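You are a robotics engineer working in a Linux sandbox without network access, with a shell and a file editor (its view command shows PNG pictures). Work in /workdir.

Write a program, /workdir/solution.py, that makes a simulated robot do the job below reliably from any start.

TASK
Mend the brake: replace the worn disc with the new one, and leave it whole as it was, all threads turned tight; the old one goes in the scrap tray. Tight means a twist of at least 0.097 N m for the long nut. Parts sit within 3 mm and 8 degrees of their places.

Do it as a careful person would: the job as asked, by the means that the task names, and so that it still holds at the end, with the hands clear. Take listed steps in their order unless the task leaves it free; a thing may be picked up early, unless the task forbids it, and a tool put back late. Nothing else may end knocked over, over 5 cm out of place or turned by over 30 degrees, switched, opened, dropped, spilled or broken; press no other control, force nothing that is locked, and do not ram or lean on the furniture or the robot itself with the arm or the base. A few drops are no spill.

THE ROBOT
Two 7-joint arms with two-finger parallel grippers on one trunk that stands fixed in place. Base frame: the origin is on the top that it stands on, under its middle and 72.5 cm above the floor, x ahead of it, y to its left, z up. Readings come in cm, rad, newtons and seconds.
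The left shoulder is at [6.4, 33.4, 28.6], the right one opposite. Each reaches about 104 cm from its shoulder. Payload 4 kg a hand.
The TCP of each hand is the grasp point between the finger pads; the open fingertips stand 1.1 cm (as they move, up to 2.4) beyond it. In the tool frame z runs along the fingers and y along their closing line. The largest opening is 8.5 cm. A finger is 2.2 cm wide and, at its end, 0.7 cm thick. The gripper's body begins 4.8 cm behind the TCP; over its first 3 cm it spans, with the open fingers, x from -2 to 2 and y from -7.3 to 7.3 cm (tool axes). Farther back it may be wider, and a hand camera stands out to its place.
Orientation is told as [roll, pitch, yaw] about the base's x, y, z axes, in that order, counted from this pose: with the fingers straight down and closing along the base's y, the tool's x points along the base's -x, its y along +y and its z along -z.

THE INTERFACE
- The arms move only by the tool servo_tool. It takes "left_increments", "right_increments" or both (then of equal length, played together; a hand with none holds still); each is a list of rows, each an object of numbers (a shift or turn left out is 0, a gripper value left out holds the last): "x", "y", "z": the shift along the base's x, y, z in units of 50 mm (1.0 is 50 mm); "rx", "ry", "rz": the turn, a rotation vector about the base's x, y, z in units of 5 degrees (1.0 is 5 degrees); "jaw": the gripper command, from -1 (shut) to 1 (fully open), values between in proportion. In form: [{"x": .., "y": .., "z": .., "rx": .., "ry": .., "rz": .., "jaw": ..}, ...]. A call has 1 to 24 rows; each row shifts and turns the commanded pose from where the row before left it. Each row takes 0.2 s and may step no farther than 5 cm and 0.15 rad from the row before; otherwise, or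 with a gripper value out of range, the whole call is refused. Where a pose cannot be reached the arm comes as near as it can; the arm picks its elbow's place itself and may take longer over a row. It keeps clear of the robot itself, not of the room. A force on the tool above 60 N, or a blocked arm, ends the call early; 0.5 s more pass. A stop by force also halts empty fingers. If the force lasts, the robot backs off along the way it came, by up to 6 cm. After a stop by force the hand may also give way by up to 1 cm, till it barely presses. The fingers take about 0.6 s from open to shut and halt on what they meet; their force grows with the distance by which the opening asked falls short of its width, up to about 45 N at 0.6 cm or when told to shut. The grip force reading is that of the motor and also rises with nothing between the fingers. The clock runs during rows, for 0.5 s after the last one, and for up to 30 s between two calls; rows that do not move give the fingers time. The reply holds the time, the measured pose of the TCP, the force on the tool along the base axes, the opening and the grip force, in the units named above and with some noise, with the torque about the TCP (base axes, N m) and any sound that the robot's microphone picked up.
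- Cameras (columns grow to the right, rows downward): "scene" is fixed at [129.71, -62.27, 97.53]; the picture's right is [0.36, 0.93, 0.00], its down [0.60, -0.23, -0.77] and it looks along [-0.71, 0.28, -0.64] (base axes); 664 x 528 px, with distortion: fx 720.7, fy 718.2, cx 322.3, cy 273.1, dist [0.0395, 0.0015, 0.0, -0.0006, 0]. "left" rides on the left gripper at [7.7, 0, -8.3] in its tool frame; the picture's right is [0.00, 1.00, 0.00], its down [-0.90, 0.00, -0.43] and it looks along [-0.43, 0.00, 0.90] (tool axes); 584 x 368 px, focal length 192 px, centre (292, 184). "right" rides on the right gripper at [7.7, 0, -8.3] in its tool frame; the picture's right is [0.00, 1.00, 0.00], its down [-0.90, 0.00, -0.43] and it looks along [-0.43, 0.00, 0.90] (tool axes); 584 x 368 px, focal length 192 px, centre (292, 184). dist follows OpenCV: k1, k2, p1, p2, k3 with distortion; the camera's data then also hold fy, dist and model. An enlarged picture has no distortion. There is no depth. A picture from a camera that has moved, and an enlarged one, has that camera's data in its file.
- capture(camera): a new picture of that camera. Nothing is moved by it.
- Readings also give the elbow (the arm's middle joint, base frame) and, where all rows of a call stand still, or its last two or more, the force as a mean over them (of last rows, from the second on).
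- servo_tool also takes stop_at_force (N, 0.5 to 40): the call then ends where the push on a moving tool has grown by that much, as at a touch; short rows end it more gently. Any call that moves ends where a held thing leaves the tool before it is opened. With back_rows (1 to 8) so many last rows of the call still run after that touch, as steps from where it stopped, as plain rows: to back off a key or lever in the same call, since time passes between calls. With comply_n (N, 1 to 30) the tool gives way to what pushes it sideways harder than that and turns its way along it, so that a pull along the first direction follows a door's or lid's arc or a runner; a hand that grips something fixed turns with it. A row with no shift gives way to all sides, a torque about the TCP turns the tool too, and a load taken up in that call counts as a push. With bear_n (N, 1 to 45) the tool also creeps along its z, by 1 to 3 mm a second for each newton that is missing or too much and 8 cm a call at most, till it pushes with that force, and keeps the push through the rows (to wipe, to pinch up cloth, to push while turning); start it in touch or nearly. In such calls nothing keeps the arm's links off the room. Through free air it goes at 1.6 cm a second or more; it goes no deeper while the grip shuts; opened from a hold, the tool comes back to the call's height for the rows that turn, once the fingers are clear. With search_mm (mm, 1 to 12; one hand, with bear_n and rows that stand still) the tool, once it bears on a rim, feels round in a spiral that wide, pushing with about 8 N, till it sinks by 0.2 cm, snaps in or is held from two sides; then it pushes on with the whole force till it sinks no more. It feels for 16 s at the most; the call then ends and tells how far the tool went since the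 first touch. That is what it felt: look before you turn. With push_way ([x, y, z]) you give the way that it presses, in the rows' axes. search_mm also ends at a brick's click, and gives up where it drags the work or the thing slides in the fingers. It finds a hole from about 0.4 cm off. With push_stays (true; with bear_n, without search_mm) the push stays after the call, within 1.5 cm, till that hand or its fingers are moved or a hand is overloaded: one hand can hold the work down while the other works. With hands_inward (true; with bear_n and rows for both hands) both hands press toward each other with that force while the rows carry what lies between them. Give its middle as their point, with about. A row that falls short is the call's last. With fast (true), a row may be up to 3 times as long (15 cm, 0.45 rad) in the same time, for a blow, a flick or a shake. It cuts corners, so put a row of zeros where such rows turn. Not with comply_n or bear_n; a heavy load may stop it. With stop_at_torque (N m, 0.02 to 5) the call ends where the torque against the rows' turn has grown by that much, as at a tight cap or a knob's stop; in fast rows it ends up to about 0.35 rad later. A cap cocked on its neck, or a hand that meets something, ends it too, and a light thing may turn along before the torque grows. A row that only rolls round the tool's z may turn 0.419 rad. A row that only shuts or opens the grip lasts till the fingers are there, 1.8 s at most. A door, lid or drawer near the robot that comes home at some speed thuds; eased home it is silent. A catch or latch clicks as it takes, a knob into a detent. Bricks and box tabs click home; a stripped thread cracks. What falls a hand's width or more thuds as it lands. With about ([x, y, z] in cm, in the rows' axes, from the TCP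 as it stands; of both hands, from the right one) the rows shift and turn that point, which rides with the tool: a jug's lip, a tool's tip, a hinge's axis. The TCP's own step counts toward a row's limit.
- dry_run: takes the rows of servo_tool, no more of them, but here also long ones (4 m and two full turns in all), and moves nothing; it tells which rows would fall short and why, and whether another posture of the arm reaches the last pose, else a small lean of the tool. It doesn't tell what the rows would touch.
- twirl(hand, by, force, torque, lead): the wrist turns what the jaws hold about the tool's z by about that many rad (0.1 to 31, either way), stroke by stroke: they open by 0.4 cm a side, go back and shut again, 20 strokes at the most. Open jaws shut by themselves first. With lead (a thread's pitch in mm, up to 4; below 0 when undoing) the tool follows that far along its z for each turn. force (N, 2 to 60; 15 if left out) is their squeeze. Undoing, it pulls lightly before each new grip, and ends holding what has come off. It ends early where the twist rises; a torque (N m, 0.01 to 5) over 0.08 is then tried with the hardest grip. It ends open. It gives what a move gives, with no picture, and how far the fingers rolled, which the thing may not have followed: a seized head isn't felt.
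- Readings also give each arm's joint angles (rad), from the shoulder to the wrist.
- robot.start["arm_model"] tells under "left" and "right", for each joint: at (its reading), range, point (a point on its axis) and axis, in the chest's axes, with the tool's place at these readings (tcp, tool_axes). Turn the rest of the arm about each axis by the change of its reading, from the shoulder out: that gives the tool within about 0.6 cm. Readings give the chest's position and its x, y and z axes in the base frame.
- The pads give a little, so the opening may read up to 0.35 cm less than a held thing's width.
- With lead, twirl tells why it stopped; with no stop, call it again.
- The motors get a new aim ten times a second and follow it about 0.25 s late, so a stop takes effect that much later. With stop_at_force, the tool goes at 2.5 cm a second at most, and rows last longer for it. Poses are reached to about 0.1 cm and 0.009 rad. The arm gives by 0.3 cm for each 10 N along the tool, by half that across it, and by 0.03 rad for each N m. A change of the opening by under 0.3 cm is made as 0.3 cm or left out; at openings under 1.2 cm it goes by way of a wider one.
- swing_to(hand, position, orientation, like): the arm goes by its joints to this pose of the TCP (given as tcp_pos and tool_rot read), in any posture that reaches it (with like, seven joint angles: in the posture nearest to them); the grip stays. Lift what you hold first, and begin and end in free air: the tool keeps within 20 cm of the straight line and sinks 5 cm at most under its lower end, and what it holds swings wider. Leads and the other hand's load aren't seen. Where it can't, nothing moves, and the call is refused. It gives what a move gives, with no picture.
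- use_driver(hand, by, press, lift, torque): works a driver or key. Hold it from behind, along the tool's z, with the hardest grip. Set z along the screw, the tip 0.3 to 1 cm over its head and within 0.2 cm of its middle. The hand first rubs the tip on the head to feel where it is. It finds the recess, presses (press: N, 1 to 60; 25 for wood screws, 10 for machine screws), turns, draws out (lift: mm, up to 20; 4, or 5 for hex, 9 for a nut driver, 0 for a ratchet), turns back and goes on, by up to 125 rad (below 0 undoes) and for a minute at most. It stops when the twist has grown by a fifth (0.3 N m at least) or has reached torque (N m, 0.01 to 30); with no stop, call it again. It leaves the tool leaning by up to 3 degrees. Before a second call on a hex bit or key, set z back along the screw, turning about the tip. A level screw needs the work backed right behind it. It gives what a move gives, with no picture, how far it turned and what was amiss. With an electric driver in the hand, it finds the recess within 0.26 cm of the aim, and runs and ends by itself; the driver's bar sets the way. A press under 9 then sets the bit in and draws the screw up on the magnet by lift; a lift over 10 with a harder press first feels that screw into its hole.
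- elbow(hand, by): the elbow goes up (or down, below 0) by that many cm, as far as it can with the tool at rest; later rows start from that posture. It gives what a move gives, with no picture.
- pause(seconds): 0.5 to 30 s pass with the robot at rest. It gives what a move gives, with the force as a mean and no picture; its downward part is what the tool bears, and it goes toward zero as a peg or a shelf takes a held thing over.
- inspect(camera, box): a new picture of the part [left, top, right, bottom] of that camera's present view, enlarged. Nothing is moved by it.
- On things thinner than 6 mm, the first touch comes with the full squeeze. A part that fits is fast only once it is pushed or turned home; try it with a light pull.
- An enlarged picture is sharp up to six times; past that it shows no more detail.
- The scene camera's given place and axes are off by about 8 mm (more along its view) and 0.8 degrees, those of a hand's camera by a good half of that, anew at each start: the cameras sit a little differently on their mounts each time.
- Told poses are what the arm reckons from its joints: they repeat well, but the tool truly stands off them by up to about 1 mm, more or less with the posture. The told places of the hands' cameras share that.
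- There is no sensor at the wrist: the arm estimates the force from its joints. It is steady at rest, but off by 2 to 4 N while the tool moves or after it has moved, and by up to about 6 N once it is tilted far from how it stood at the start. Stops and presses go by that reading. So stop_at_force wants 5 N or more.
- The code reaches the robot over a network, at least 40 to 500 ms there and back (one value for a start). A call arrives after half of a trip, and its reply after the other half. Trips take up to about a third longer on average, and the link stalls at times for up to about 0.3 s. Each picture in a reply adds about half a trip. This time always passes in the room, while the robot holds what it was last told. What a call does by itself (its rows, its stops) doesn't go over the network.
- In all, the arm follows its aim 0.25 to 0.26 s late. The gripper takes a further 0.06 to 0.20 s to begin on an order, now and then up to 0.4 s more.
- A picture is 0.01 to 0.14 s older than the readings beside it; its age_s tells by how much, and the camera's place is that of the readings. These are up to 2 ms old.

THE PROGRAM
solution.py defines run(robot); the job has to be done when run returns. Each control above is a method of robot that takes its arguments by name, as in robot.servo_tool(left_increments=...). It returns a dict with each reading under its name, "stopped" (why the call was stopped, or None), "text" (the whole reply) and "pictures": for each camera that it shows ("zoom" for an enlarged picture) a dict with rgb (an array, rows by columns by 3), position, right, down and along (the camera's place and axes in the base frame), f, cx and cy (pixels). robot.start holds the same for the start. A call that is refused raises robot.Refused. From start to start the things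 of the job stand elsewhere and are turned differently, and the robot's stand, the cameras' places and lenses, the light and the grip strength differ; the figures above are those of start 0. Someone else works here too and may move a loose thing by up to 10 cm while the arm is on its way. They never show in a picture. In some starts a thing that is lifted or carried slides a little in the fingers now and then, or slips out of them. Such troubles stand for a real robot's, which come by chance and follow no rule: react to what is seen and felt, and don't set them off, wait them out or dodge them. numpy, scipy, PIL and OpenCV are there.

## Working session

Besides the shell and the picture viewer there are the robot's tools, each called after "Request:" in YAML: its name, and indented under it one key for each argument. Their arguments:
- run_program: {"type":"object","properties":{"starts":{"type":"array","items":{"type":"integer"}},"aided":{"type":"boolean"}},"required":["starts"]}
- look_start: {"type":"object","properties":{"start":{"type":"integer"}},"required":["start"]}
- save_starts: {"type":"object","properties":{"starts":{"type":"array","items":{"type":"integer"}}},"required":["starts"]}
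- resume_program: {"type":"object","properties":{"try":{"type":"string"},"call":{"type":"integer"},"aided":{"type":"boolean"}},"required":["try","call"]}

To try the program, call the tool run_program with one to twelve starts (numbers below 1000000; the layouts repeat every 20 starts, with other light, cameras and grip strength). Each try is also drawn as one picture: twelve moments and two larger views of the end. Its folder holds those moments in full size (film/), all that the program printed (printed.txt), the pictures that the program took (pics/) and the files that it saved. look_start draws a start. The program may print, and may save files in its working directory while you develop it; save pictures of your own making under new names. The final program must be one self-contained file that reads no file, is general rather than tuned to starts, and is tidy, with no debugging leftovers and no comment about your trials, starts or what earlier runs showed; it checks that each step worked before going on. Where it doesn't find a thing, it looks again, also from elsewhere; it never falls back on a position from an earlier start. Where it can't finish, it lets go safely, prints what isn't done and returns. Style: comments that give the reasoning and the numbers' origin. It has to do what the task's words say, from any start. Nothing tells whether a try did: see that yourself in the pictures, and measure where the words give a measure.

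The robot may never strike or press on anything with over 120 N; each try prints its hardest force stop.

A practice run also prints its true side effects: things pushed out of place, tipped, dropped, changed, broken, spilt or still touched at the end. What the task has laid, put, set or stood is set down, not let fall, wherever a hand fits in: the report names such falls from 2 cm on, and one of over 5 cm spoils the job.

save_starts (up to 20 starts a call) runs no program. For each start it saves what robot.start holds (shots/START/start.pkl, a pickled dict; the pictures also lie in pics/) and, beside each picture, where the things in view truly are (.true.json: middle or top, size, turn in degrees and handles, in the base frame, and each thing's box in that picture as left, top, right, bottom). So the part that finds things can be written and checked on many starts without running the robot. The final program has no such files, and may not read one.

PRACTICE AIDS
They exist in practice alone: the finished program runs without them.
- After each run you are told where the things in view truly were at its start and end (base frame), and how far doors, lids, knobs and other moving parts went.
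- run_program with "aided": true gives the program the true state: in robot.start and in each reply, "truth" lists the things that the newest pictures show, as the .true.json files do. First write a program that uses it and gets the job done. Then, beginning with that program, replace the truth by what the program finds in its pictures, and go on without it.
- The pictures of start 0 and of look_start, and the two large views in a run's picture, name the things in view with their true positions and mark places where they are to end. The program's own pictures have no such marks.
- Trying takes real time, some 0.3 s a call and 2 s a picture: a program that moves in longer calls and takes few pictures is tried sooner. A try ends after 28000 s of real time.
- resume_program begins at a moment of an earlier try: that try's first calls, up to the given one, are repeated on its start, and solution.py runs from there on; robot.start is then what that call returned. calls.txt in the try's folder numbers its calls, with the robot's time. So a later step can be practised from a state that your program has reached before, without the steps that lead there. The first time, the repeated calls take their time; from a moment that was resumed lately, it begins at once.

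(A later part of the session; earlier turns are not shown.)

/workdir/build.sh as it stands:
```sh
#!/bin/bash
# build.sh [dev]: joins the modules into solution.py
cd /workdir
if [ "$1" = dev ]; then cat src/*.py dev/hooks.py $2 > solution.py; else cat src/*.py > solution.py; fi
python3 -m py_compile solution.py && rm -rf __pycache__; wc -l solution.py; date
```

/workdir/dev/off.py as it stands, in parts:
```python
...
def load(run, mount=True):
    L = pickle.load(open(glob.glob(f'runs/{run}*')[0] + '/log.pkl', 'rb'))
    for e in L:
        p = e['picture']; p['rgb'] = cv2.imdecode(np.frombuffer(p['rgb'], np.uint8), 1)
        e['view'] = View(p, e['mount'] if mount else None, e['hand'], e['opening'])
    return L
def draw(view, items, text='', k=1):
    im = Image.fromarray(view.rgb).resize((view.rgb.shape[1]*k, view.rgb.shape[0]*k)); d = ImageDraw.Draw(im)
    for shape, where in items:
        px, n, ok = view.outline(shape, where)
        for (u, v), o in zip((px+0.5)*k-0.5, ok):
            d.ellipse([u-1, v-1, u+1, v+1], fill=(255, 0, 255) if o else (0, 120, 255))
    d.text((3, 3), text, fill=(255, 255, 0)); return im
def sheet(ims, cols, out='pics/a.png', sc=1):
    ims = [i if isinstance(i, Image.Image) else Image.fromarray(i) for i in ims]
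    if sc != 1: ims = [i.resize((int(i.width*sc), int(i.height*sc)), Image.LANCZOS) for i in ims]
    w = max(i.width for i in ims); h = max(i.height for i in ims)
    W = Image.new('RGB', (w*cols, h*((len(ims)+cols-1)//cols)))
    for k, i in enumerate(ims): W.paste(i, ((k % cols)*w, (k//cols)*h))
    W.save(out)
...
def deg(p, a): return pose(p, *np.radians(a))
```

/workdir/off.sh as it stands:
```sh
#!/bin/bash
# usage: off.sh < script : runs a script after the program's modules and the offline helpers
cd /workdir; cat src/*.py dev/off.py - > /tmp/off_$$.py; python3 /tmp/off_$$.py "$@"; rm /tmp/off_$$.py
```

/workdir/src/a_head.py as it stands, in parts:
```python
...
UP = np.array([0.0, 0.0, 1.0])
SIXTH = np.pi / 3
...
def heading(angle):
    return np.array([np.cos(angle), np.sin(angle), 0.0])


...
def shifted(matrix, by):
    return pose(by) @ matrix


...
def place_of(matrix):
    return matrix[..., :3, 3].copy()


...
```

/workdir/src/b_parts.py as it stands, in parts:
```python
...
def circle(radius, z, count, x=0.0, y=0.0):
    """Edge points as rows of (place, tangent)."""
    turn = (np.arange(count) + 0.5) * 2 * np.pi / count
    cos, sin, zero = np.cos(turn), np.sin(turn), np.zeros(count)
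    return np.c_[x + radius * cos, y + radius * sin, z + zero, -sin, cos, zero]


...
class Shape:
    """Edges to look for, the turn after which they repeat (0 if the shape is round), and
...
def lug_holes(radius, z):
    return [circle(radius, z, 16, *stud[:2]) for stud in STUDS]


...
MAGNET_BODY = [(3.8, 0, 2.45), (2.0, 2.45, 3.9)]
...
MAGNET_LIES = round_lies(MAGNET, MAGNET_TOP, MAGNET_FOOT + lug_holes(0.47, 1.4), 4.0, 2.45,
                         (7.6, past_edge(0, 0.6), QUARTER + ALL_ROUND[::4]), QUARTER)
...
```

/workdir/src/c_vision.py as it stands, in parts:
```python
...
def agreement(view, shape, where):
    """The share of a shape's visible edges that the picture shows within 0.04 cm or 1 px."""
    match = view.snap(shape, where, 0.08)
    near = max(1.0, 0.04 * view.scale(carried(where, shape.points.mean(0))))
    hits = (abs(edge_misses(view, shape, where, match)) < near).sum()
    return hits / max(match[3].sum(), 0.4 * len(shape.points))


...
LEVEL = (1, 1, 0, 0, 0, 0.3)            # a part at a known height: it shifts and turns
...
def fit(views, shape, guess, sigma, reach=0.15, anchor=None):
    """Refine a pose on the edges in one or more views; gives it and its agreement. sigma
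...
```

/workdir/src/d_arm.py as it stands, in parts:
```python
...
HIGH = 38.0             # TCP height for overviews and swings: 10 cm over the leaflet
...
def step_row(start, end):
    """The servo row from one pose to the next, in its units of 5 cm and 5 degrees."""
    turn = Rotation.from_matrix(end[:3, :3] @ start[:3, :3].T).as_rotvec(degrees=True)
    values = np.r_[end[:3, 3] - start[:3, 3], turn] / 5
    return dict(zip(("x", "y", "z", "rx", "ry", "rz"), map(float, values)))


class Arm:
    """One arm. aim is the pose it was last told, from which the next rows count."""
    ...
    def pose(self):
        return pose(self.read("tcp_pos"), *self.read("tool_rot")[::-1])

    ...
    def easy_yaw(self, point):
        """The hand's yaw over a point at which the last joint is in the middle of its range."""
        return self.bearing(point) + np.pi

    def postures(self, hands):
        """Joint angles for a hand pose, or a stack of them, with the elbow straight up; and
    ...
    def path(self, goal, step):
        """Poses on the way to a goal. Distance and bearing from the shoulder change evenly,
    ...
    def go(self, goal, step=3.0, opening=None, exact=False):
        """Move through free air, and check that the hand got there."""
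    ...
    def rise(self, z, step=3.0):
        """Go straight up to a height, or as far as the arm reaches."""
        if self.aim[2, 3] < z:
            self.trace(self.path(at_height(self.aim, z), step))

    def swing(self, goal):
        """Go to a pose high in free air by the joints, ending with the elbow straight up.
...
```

```bash
cd /workdir && awk '/hunt\(long nut 2\) -> None \[65.65/,0' runs/021_start50/log.txt | cut -c1-250 | sed 's/_chaos_travel<//' | grep -v "^     locate_" | head -62
```

```text
 hunt(long nut 2) -> None [65.65,-11.78,0.63]@[142.6,0.0,90.0]
 recover() -> None 
 take_off(long nut 2) -> None 
 best_hold(long nut 2) -> None 
 pick(long nut 2) -> False 
 best_hold(long nut 2) -> None 
 pick(long nut 2) -> False 
 best_hold(long nut 2) -> [0.0,1.94,1.52]@[90.0,85.0,-0.0] 
  #194 1091s travel<pick n12  p[66.87,-10.29,7.49] r[-0.004,-0.089,-2.227] F[0.8,0.1,0.4] o2.52 q[0.3,1.1,-0.2,0.8,0.2,1.3,0.5]  
   look 55 look 
     locate ([65.62,-11.81,0.63]@[141.2,0.0,90.0],0.78)
  #196 1092s go<pick<<genexpr> n1  p[66.69,-10.46,5.55] r[-0.001,-0.086,-2.252] F[1.4,-0.2,1.2] o2.52 q[0.3,1.1,-0.1,0.8,0.2,1.3,0.4]  
  #197 1094s lower<pick<<genexpr> n9 {'stop_at_force': 6.0} p[66.54,-10.69,2.59] r[-0.001,-0.086,-2.252] F[1.5,0.4,0.2] o2.52 q[0.3,1.1,-0.1,0.9,0.2,1.2,0.4]  
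  #198 1095s jaw<pick<<genexpr> n1  p[66.54,-10.69,2.59] r[-0.001,-0.086,-2.252] F[1.8,0.3,0.3] o1.5 q[0.3,1.1,-0.1,0.9,0.2,1.2,0.4]  
 pick(long nut 2) -> True 
  #199 1097s rise<lift<shift n5  p[66.56,-10.69,4.06] r[-0.001,-0.086,-2.252] F[1.2,0.0,-1.6] o1.5 q[0.3,1.1,-0.1,0.8,0.2,1.3,0.4]  
   look 56 check_grasp [('nut', (66.3, -11.0, 2.2), 142.0, 89)]
 check_grasp long nut 2 0.78/0.78 fit [1.32,-0.05,-2.04]@[-90.1,-0.0,87.1] was [1.27,0.0,-2.08]@[-89.8,0.1,85.1] 
 best_goal() -> None 
 best_goal() -> [39.17,-10.62,0.63]@[120.0,0.1,90.0] 
  #201 1102s travel<bring n18  p[40.36,-10.01,7.07] r[-0.003,-0.091,-2.622] F[1.1,0.0,1.3] o1.5 q[0.5,0.6,-0.1,1.8,0.1,0.8,-0.1]  
   look 57 check_grasp [('nut', (40.0, -10.2, 5.2), 121.0, 89)]
 check_grasp long nut 2 0.82/0.82 fit [1.29,-0.02,-2.04]@[-90.0,-0.1,87.2] was [1.27,0.0,-2.08]@[-89.8,0.1,85.1] 
  #203 1102s go<set_down<park n1  p[40.44,-9.99,6.53] r[-0.003,-0.091,-2.622] F[1.7,0.8,1.3] o1.5 q[0.5,0.6,-0.1,1.8,0.1,0.7,-0.1]  
  #204 1106s lower<set_down<park n15 {'stop_at_force': 6.0} p[40.42,-10.02,2.58] r[-0.003,-0.091,-2.622] F[1.3,0.1,2.0] o1.5 q[0.5,0.7,-0.1,1.9,0.1,0.6,-0.1] stopped in row 14 (right hand): the force on the tool changed by as much as was asked; the c
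  #205 1107s lower<set_down<park n5 {'stop_at_force': 6.0} p[40.45,-9.99,2.58] r[-0.003,-0.091,-2.622] F[1.9,0.5,1.6] o1.5 q[0.5,0.7,-0.1,1.9,0.1,0.6,-0.1] stopped in row 3 (right hand): the force on the tool changed by as much as was asked; the comm
  #206 1108s jaw<let_go<set_down n1  p[40.44,-9.99,2.57] r[-0.003,-0.091,-2.622] F[1.8,0.5,1.4] o2.48 q[0.5,0.7,-0.1,1.9,0.1,0.6,-0.1]  
  #207 1110s go<let_go<set_down n6  p[40.82,-9.77,7.62] r[-0.004,-0.089,-2.622] F[1.6,-2.0,-1.3] o2.48 q[0.5,0.6,-0.1,1.8,0.1,0.8,-0.1]  
 set_down() -> True 
   look 58 look [('nut', (40.0, -10.2, 0.7), 120.0, 90)]
     locate ([39.11,-10.65,0.63]@[118.5,0.1,90.0],0.72)
 park() -> True 
 shift(long nut 2) -> None 
 best_hold(long nut 2) -> None 
 pick(long nut 2) -> False 
 best_hold(long nut 2) -> [0.0,2.0,2.61]@[90.0,50.0,0.0] 
  #209 1113s travel<pick n19  p[43.76,-8.14,26.83] r[0.002,-0.604,-2.642] F[0.8,0.4,-0.1] o2.48 q[0.5,0.9,-0.1,0.8,0.0,2.0,-0.1]  ['right hand out of reach, approached as far as the arm can: row 9 (row 9: joint 6 at its end (1 is at the
  #210 1117s travel<pick n20  p[44.18,-7.97,6.96] r[-0.01,-0.587,-2.642] F[0.0,0.0,1.2] o2.48 q[0.5,1.0,-0.1,1.1,0.0,1.6,-0.1]  
  #211 1118s go<travel<_chaos_travel n1  p[44.17,-7.98,6.98] r[-0.01,-0.585,-2.642] F[0.1,0.1,0.8] o2.48 q[0.5,1.0,-0.1,1.1,0.0,1.6,-0.1]  
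  #212 1119s go<travel<_chaos_travel n1  p[44.25,-7.9,6.41] r[0.0,-0.701,-2.65] F[0.8,-0.1,1.6] o2.48 q[0.5,1.2,-0.1,0.9,0.0,1.7,-0.1]  
   look 59 look 
     locate ([39.04,-10.74,0.63]@[120.0,0.1,90.0],0.89)
  #214 1120s go<pick<<genexpr> n1  p[43.0,-8.49,4.93] r[0.001,-0.703,-2.629] F[-0.3,1.0,0.0] o2.48 q[0.5,1.1,-0.1,1.0,0.0,1.7,-0.1]  
  #215 1121s go<pick<<genexpr> n1  p[42.97,-8.41,4.89] r[-0.002,-0.696,-2.611] F[0.4,-0.6,-0.8] o2.48 q[0.5,1.1,-0.1,1.0,0.0,1.7,-0.1]  
  #216 1123s lower<pick<<genexpr> n9 {'stop_at_force': 6.0} p[41.31,-9.36,2.64] r[-0.002,-0.695,-2.611] F[1.0,-0.4,2.0] o2.48 q[0.5,1.1,-0.1,1.1,0.0,1.6,-0.1]  
  #217 1124s jaw<pick<<genexpr> n1  p[41.31,-9.36,2.64] r[-0.002,-0.695,-2.613] F[1.1,-0.3,2.2] o1.5 q[0.5,1.1,-0.1,1.1,0.0,1.6,-0.1]  
 pick(long nut 2) -> True 
  #218 1126s rise<lift<shift n5  p[41.34,-9.35,4.15] r[-0.002,-0.695,-2.613] F[0.8,-1.5,-2.6] o1.5 q[0.5,1.1,-0.1,1.1,0.0,1.6,-0.1]  
   look 60 check_grasp [('nut', (40.0, -10.1, 2.2), 120.0, 90)]
 check_grasp long nut 2 0.84/0.84 fit [0.67,-0.04,-3.11]@[-89.8,-0.4,50.8] was [0.75,-0.0,-3.25]@[-90.2,-0.0,50.2] 
 best_goal() -> [70.04,-22.12,0.0]@[179.9,0.0,0.0] 
  #220 1128s travel<bring n24  p[41.38,-9.43,16.31] r[-0.002,-0.691,-2.613] F[0.4,-0.3,-1.1] o0.0 q[0.5,0.9,-0.1,1.1,0.0,1.8,-0.1] stopped in row 6 (right hand): the held thing left the tool; the commanded pose is now the measured one 
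 TROUBLE in set_down the long nut 2 slipped out of the fingers
 TROUBLE in park the long nut 2 slipped out of the fingers
 TROUBLE in shift the long nut 2 slipped out of the fingers
 TROUBLE in put_on the long nut 2 slipped out of the fingers
STATE recover 220
  #221 1132s travel<withdraw n17  p[55.0,-18.15,37.98] r[-0.003,0.0,-2.847] F[2.0,0.8,-0.9] o0.0 q[0.3,0.5,-0.0,1.0,0.0,1.7,-0.0]  
 withdraw() -> None 
  #222 1135s travel<hunt n12  p[39.92,-10.17,27.91] r[0.002,0.005,-2.552] F[1.8,-1.0,-0.2] o8.53 q[0.5,0.3,-0.2,1.6,0.1,1.2,-0.1]  
   look 61 look [('nut', (45.0, -11.1, 0.7), 88.0, 90)]
   look 62 look 
```

```bash
cd /workdir && ./off.sh <<'E'
L=load('021_start44')
w=deg([30.47,-14.28,3.9],[38.9,0,180])
S=MAGNET_LIES[2].shape
ims=[]
for k in (67,68,69,74):
    v=L[k]['view']; ims+= [Image.fromarray(v.rgb), draw(v,[(S,w if k<74 else shifted(w,UP*1.5))],f'{k}')]
sheet(ims,2,sc=1.0)
E
```

```text
(no output)
```

View /workdir/pics/a.png

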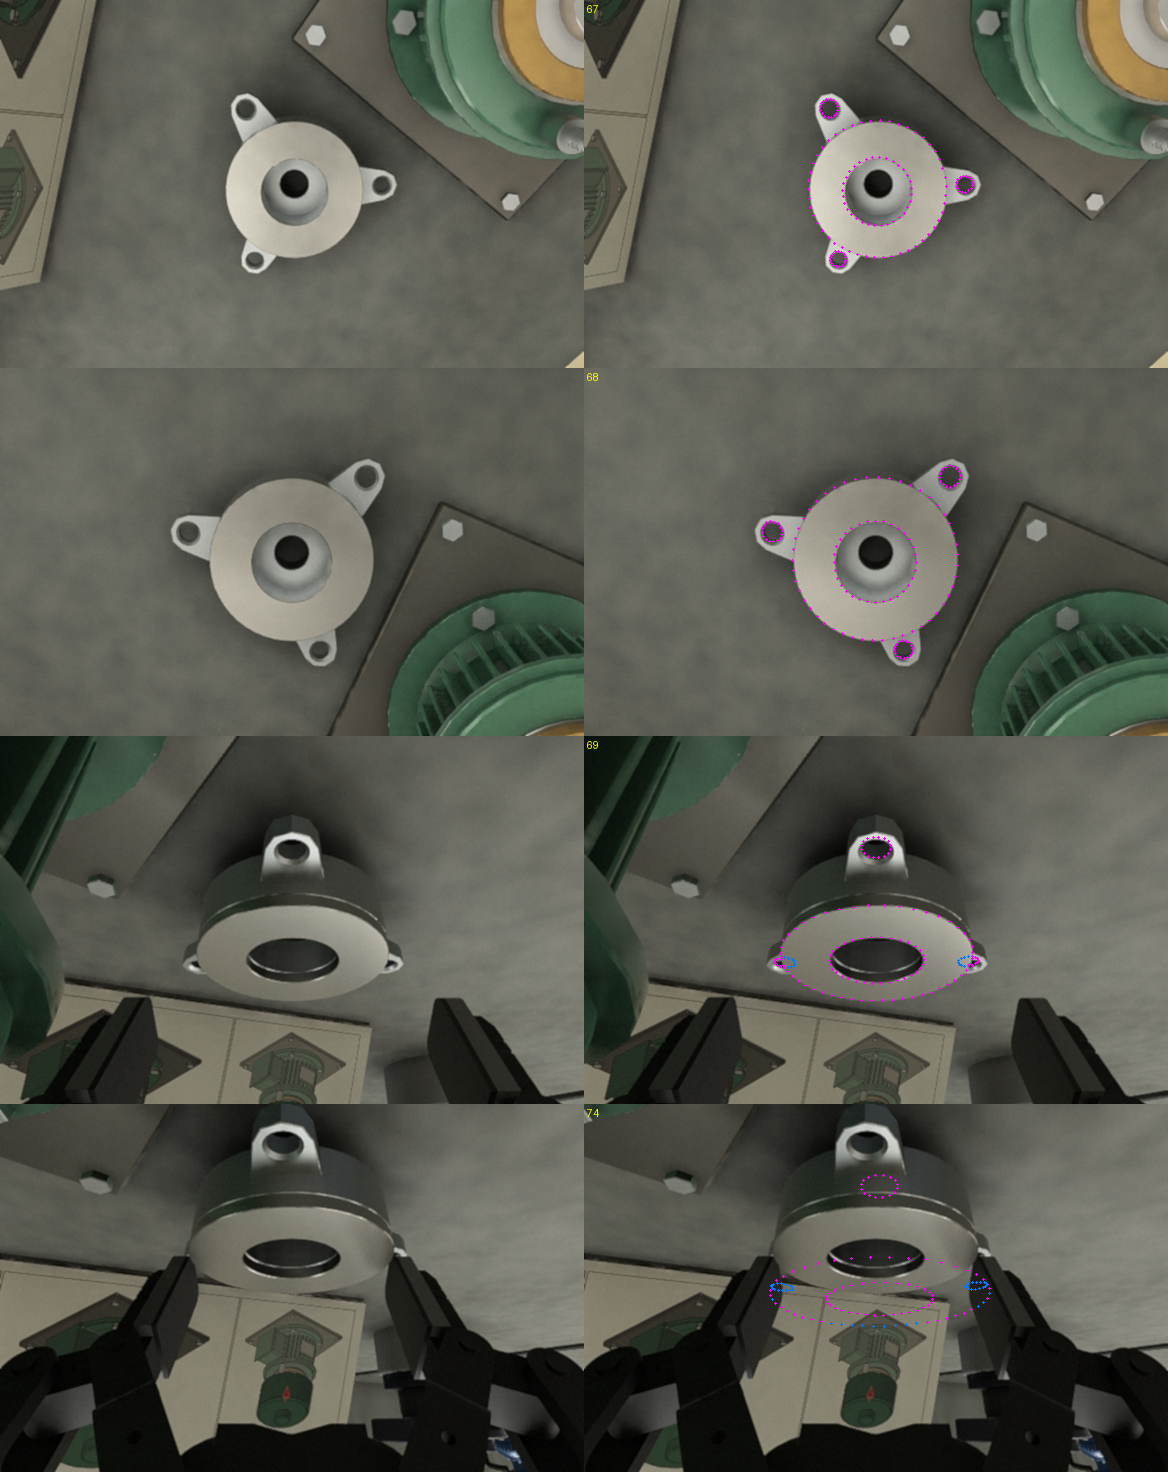

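```bash
cd /workdir && cat > dev/reach.py <<'E'

def run(robot):
    arm = Arm(robot, "right"); out = []
    bearing = -0.35
    arm.rise(HIGH)
    for r in (28, 36, 44, 52, 60):
        p = arm.shoulder * [1, 1, 0] + heading(bearing) * r
        arm.rise(HIGH); arm.swing(pose(p + UP * HIGH, arm.easy_yaw(p))); arm.go(pose(p + UP * 12, arm.easy_yaw(p)))
        for tilt in (30, 50):
            for k in range(12):
                for sign in (1, -1):
                    goal = pose(p + UP * 2.6, arm.easy_yaw(p) + k * SIXTH / 2, sign * np.radians(tilt))
                    poses = arm.path(goal, 3.0)
                    rows = [step_row(a, b) for a, b in zip([arm.aim] + poses, poses)]
                    if len(rows) > 24:
                        poses = poses[::-2][::-1]; rows = [step_row(a, b) for a, b in zip([arm.aim] + poses, poses)]
                    t = robot.dry_run(right_increments=rows)["text"]
                    j, ok = arm.postures(goal)
                    out.append((r, tilt, k, sign, bool(ok), j, t))
    _pk.dump(out, open('reach.pkl', 'wb'))
    arm.rise(HIGH)
E
./build.sh dev dev/reach.py
```

```text
2025 solution.py
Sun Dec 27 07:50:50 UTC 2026
```

Request:
run_program:
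  starts: [0]
  aided: true

```text
start 0: the program ran to its end; ended at 57 s after 255 calls; force stops 0; side effects: none; picture: runs/023_start0/film.png
truly, at the start (base frame, cm): new disc middle [20.6, -31.5, 1.1], turned -94.0 degrees; brake hood middle [35.0, -18.0, 14.0], turned 0.0 degrees; scrap tray top [65.0, -18.7, 0.4], turned -8.0 degrees; leaflet middle [38.6, 8.5, 13.3], turned 10.0 degrees; scrap tray middle [65.0, -18.7, 1.8], turned -8.0 degrees
truly, at the end (base frame, cm): new disc middle [20.6, -31.5, 1.1], turned -94.0 degrees; brake hood middle [35.0, -18.0, 14.0], turned 0.0 degrees; scrap tray top [65.0, -18.7, 0.4], turned -8.0 degrees; leaflet middle [38.6, 8.5, 13.3], turned 10.0 degrees; scrap tray middle [65.0, -18.7, 1.8], turned -8.0 degrees
```

```bash
cd /workdir && python3 - <<'E'
import pickle, numpy as np, collections
O=pickle.load(open('runs/023_start0/reach.pkl','rb'))
print(collections.Counter(o[6][:60] for o in O).most_common(4))
print([o[6] for o in O if 'short' in o[6] or 'reach' in o[6]][5][:500])
for r in (28,36,44,52,60):
  for tilt in (30,50):
    for sign in (1,-1):
      row=[o for o in O if o[:2]==(r,tilt) and o[3]==sign]
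      print(r,tilt,'%2d'%sign,' '.join(f"{'M' if o[4] else '.'}{'y' if 'fall short' not in o[6] and 'out of reach' not in o[6] else 'N'}({o[5][4]:4.1f},{o[5][5]:3.1f},{o[5][6]:4.1f})" for o in row))
E
```

```text
[('every row is in reach', 195), ('right hand would fall short: row 6, 7, 8, 9, 10 (row 6: join', 4), ('right hand would fall short: row 4, 5, 6, 7, 8 (row 4: joint', 2), ('right hand would fall short: row 19, 20, 21 (row 19: joint 4', 2)]
every row is in reach
28 30  1 .N( 3.1,1.4, 3.1) .N(-2.5,0.9,-2.6) .N(-1.7,0.5,-3.0) .y(-0.9,0.6, 2.9) .y(-0.5,0.8, 2.9) .y(-0.2,0.9, 3.0) .y( 0.0,1.0,-3.1) .y( 0.2,0.9,-3.0) .y( 0.5,0.8,-2.9) .y( 0.9,0.6,-2.9) .N( 1.7,0.5, 3.0) .N( 2.5,0.9, 2.6)
28 30 -1 My(-0.0,1.0,-0.0) My( 0.2,0.9, 0.2) My( 0.5,0.8, 0.3) My( 0.9,0.6, 0.2) .y( 1.7,0.5,-0.2) .N( 2.5,0.9,-0.5) .N( 3.1,1.4,-0.0) .N(-2.5,0.9, 0.5) .y(-1.7,0.5, 0.2) My(-0.9,0.6,-0.2) My(-0.5,0.8,-0.3) My(-0.2,0.9,-0.2)
28 50  1 .N( 0.0,2.9, 0.0) .N(-2.2,1.3,-2.0) .N(-1.4,0.8,-2.8) .N(-0.8,0.9, 3.1) .y(-0.5,1.2, 3.0) .y(-0.2,1.3, 3.0) .y(-0.0,1.4, 3.1) .y( 0.2,1.3,-3.0) .y( 0.5,1.2,-3.0) .N( 0.8,0.9,-3.1) .N( 1.4,0.8, 2.8) .N( 2.2,1.3, 2.0)
28 50 -1 My(-0.0,1.4,-0.0) My( 0.2,1.3, 0.1) My( 0.5,1.2, 0.2) My( 0.8,0.9, 0.1) .y( 1.4,0.8,-0.3) .N( 2.2,1.3,-1.1) .N(-0.0,2.9, 3.1) .N(-2.2,1.3, 1.1) .y(-1.4,0.8, 0.3) My(-0.8,0.9,-0.1) My(-0.5,1.2,-0.2) My(-0.2,1.3,-0.1)
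36 30  1 .N( 3.1,0.8, 3.1) .y(-2.4,0.6,-3.0) .y(-1.4,0.5, 2.9) .y(-0.8,0.7, 2.7) .y(-0.4,0.9, 2.7) .y(-0.2,1.1, 2.9) .y( 0.0,1.2, 3.1) .y( 0.2,1.1,-2.9) .y( 0.4,0.9,-2.7) .y( 0.8,0.7,-2.7) .y( 1.4,0.5,-2.9) .y( 2.4,0.6, 3.0)
36 30 -1 My(-0.0,1.2,-0.0) My( 0.2,1.1, 0.2) My( 0.4,0.9, 0.4) My( 0.8,0.7, 0.5) .y( 1.4,0.5, 0.3) .y( 2.4,0.6,-0.1) .N(-3.1,0.8,-0.0) .y(-2.4,0.6, 0.1) .y(-1.4,0.5,-0.3) My(-0.8,0.7,-0.5) My(-0.4,0.9,-0.4) My(-0.2,1.1,-0.2)
36 50  1 .N( 3.1,2.1, 3.1) .N(-2.3,1.2,-2.6) .y(-1.4,0.9,-3.1) .y(-0.8,1.0, 2.9) .y(-0.5,1.3, 2.8) .y(-0.2,1.5, 2.9) .y( 0.0,1.6,-3.1) .y( 0.2,1.5,-2.9) .y( 0.5,1.3,-2.8) .y( 0.8,1.0,-2.9) .y( 1.4,0.9, 3.1) .N( 2.3,1.2, 2.6)
36 50 -1 My(-0.0,1.6,-0.0) My( 0.2,1.5, 0.2) My( 0.5,1.3, 0.3) My( 0.8,1.0, 0.3) .y( 1.4,0.9,-0.1) .N( 2.3,1.2,-0.6) .N(-3.1,2.1, 0.0) .N(-2.3,1.2, 0.6) .y(-1.4,0.9, 0.1) My(-0.8,1.0,-0.3) My(-0.5,1.3,-0.3) My(-0.2,1.5,-0.2)
44 30  1 .y( 3.1,0.5,-3.1) .y(-2.2,0.4, 2.9) .y(-1.2,0.6, 2.5) My(-0.7,0.8, 2.5) .y(-0.4,1.1, 2.6) .y(-0.2,1.3, 2.9) .y( 0.0,1.4,-3.1) .y( 0.2,1.3,-2.9) .y( 0.4,1.1,-2.6) My( 0.7,0.8,-2.5) .y( 1.2,0.6,-2.5) .y( 2.2,0.4,-2.9)
44 30 -1 My(-0.0,1.4,-0.0) My( 0.2,1.3, 0.3) My( 0.4,1.1, 0.5) My( 0.7,0.8, 0.7) .y( 1.2,0.6, 0.6) .y( 2.2,0.4, 0.2) .y(-3.1,0.5,-0.0) .y(-2.2,0.4,-0.2) .y(-1.2,0.6,-0.6) My(-0.7,0.8,-0.7) My(-0.4,1.1,-0.5) My(-0.2,1.3,-0.3)
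44 50  1 .N( 3.1,1.4, 3.1) .y(-2.3,1.0,-2.9) .y(-1.4,0.9, 3.0) .y(-0.8,1.1, 2.7) .y(-0.5,1.5, 2.7) .y(-0.3,1.8, 2.9) .y( 0.0,1.9,-3.1) .y( 0.3,1.8,-2.9) .y( 0.5,1.5,-2.7) .y( 0.8,1.1,-2.7) .y( 1.4,0.9,-3.0) .y( 2.3,1.0, 2.9)
44 50 -1 My(-0.0,1.9,-0.0) My( 0.3,1.8, 0.3) My( 0.5,1.5, 0.4) My( 0.8,1.1, 0.4) .y( 1.4,0.9, 0.2) .y( 2.3,1.0,-0.3) .N(-3.1,1.4, 0.0) .y(-2.3,1.0, 0.3) .y(-1.4,0.9,-0.2) My(-0.8,1.1,-0.4) My(-0.5,1.5,-0.4) My(-0.3,1.8,-0.3)
52 30  1 .y( 3.1,0.3,-3.1) .y(-1.8,0.3, 2.4) My(-1.0,0.6, 2.2) My(-0.6,1.0, 2.3) .y(-0.4,1.3, 2.5) .y(-0.2,1.5, 2.8) .y( 0.0,1.6,-3.1) .y( 0.2,1.5,-2.8) .y( 0.4,1.3,-2.5) My( 0.6,1.0,-2.3) My( 1.0,0.6,-2.2) .y( 1.8,0.3,-2.4)
52 30 -1 My(-0.0,1.6,-0.0) My( 0.2,1.5, 0.3) My( 0.4,1.3, 0.6) My( 0.6,1.0, 0.9) My( 1.0,0.6, 0.9) .y( 1.8,0.3, 0.7) .y(-3.1,0.3,-0.0) .y(-1.8,0.3,-0.7) My(-1.0,0.6,-0.9) My(-0.6,1.0,-0.9) My(-0.4,1.3,-0.6) My(-0.2,1.5,-0.3)
52 50  1 .y( 3.1,1.1, 3.1) .y(-2.3,0.9, 3.1) .y(-1.3,0.9, 2.7) .y(-0.8,1.3, 2.5) .y(-0.5,1.7, 2.5) .N(-0.4,2.3, 2.7) .N( 0.0,2.4, 3.1) .y( 0.4,2.3,-2.7) .y( 0.5,1.7,-2.5) .y( 0.8,1.3,-2.5) .y( 1.3,0.9,-2.7) .y( 2.3,0.9,-3.1)
52 50 -1 .N(-0.0,2.4,-0.0) .N( 0.4,2.3, 0.5) My( 0.5,1.7, 0.6) My( 0.8,1.3, 0.6) .y( 1.3,0.9, 0.4) .y( 2.3,0.9, 0.0) .y(-3.1,1.1, 0.0) .y(-2.3,0.9,-0.0) .y(-1.3,0.9,-0.4) My(-0.8,1.3,-0.6) My(-0.5,1.7,-0.6) .N(-0.4,2.3,-0.5)
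60 30  1 .y( 3.1,0.1,-3.1) .y(-1.3,0.3, 1.9) My(-0.8,0.7, 1.9) My(-0.6,1.1, 2.1) My(-0.4,1.5, 2.4) .y(-0.2,2.1, 2.7) .N(-0.0,2.1, 3.1) .y( 0.2,2.1,-2.7) My( 0.4,1.5,-2.4) My( 0.6,1.1,-2.1) My( 0.8,0.7,-1.9) .y( 1.3,0.3,-1.9)
60 30 -1 .N(-0.0,2.1,-0.0) .y( 0.2,2.1, 0.5) My( 0.4,1.5, 0.8) My( 0.6,1.1, 1.0) My( 0.8,0.7, 1.2) .y( 1.3,0.3, 1.3) .y(-3.1,0.1,-0.0) .y(-1.3,0.3,-1.3) My(-0.8,0.7,-1.2) My(-0.6,1.1,-1.0) My(-0.4,1.5,-0.8) .y(-0.2,2.1,-0.5)
60 50  1 .y( 3.1,0.8,-3.1) .y(-2.2,0.7, 2.9) .y(-1.3,0.9, 2.5) My(-0.8,1.4, 2.3) .N(-0.7,2.1, 2.2) .N(-0.4,2.3, 2.6) .N( 0.0,2.4,-3.1) .N( 0.4,2.3,-2.6) .N( 0.7,2.1,-2.2) My( 0.8,1.4,-2.3) .y( 1.3,0.9,-2.5) .y( 2.2,0.7,-2.9)
60 50 -1 .N(-0.0,2.4,-0.0) .N( 0.4,2.3, 0.5) .N( 0.7,2.1, 0.9) My( 0.8,1.4, 0.8) .y( 1.3,0.9, 0.7) .y( 2.2,0.7, 0.2) .y(-3.1,0.8,-0.0) .y(-2.2,0.7,-0.2) .y(-1.3,0.9,-0.7) My(-0.8,1.4,-0.8) .N(-0.7,2.1,-0.9) .N(-0.4,2.3,-0.5)
```

```bash
cd /workdir && mkdir -p old/src_022 && cp src/* old/src_022/ && ./off.sh <<'E'
# measure the magnet's underside from two views
L=load('021_start44'); vs=[L[k]['view'] for k in (67,68,69,73)]
w=deg([30.47,-14.28,3.9],[38.9,0,180])
w,s=fit(vs,Shape([circle(3.8,0,48)]+lug_holes(0.47,1.4),2*SIXTH,MAGNET_BODY),w,LEVEL,0.2); print(place_of(w),s)
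def scan(name,make,rs,zs):
    R=[(np.mean([agreement(v,Shape(make(r,z),0,MAGNET_BODY[:0] or ()),w) for v in vs]),r,z) for r in rs for z in zs]
    print(name,[tuple(np.round(x,2)) for x in sorted(R)[::-1][:5]])
scan('rim',lambda r,z:[circle(r,z,48)],np.arange(3.6,3.95,0.03),[0,0.05,0.1])
scan('bore',lambda r,z:[circle(r,z,48)],np.arange(1.7,2.0,0.03),[0,0.05,0.1])
scan('holes',lambda r,z:lug_holes(r,z),np.arange(0.4,0.56,0.02),np.arange(0.9,1.9,0.05))
E
```

```text
[ 30.477 -14.288   3.9  ] 0.6526041666666667
rim [(np.float64(0.78), np.float64(3.78), np.float64(0.05)), (np.float64(0.76), np.float64(3.78), np.float64(0.0)), (np.float64(0.75), np.float64(3.81), np.float64(0.0)), (np.float64(0.74), np.float64(3.81), np.float64(0.05)), (np.float64(0.67), np.float64(3.75), np.float64(0.0))]
bore [(np.float64(0.67), np.float64(1.85), np.float64(0.05)), (np.float64(0.67), np.float64(1.85), np.float64(0.0)), (np.float64(0.66), np.float64(1.82), np.float64(0.05)), (np.float64(0.64), np.float64(1.88), np.float64(0.1)), (np.float64(0.63), np.float64(1.88), np.float64(0.0))]
holes [(np.float64(0.65), np.float64(0.56), np.float64(1.2)), (np.float64(0.65), np.float64(0.54), np.float64(1.2)), (np.float64(0.61), np.float64(0.54), np.float64(1.15)), (np.float64(0.58), np.float64(0.56), np.float64(1.15)), (np.float64(0.58), np.float64(0.52), np.float64(1.2))]
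```

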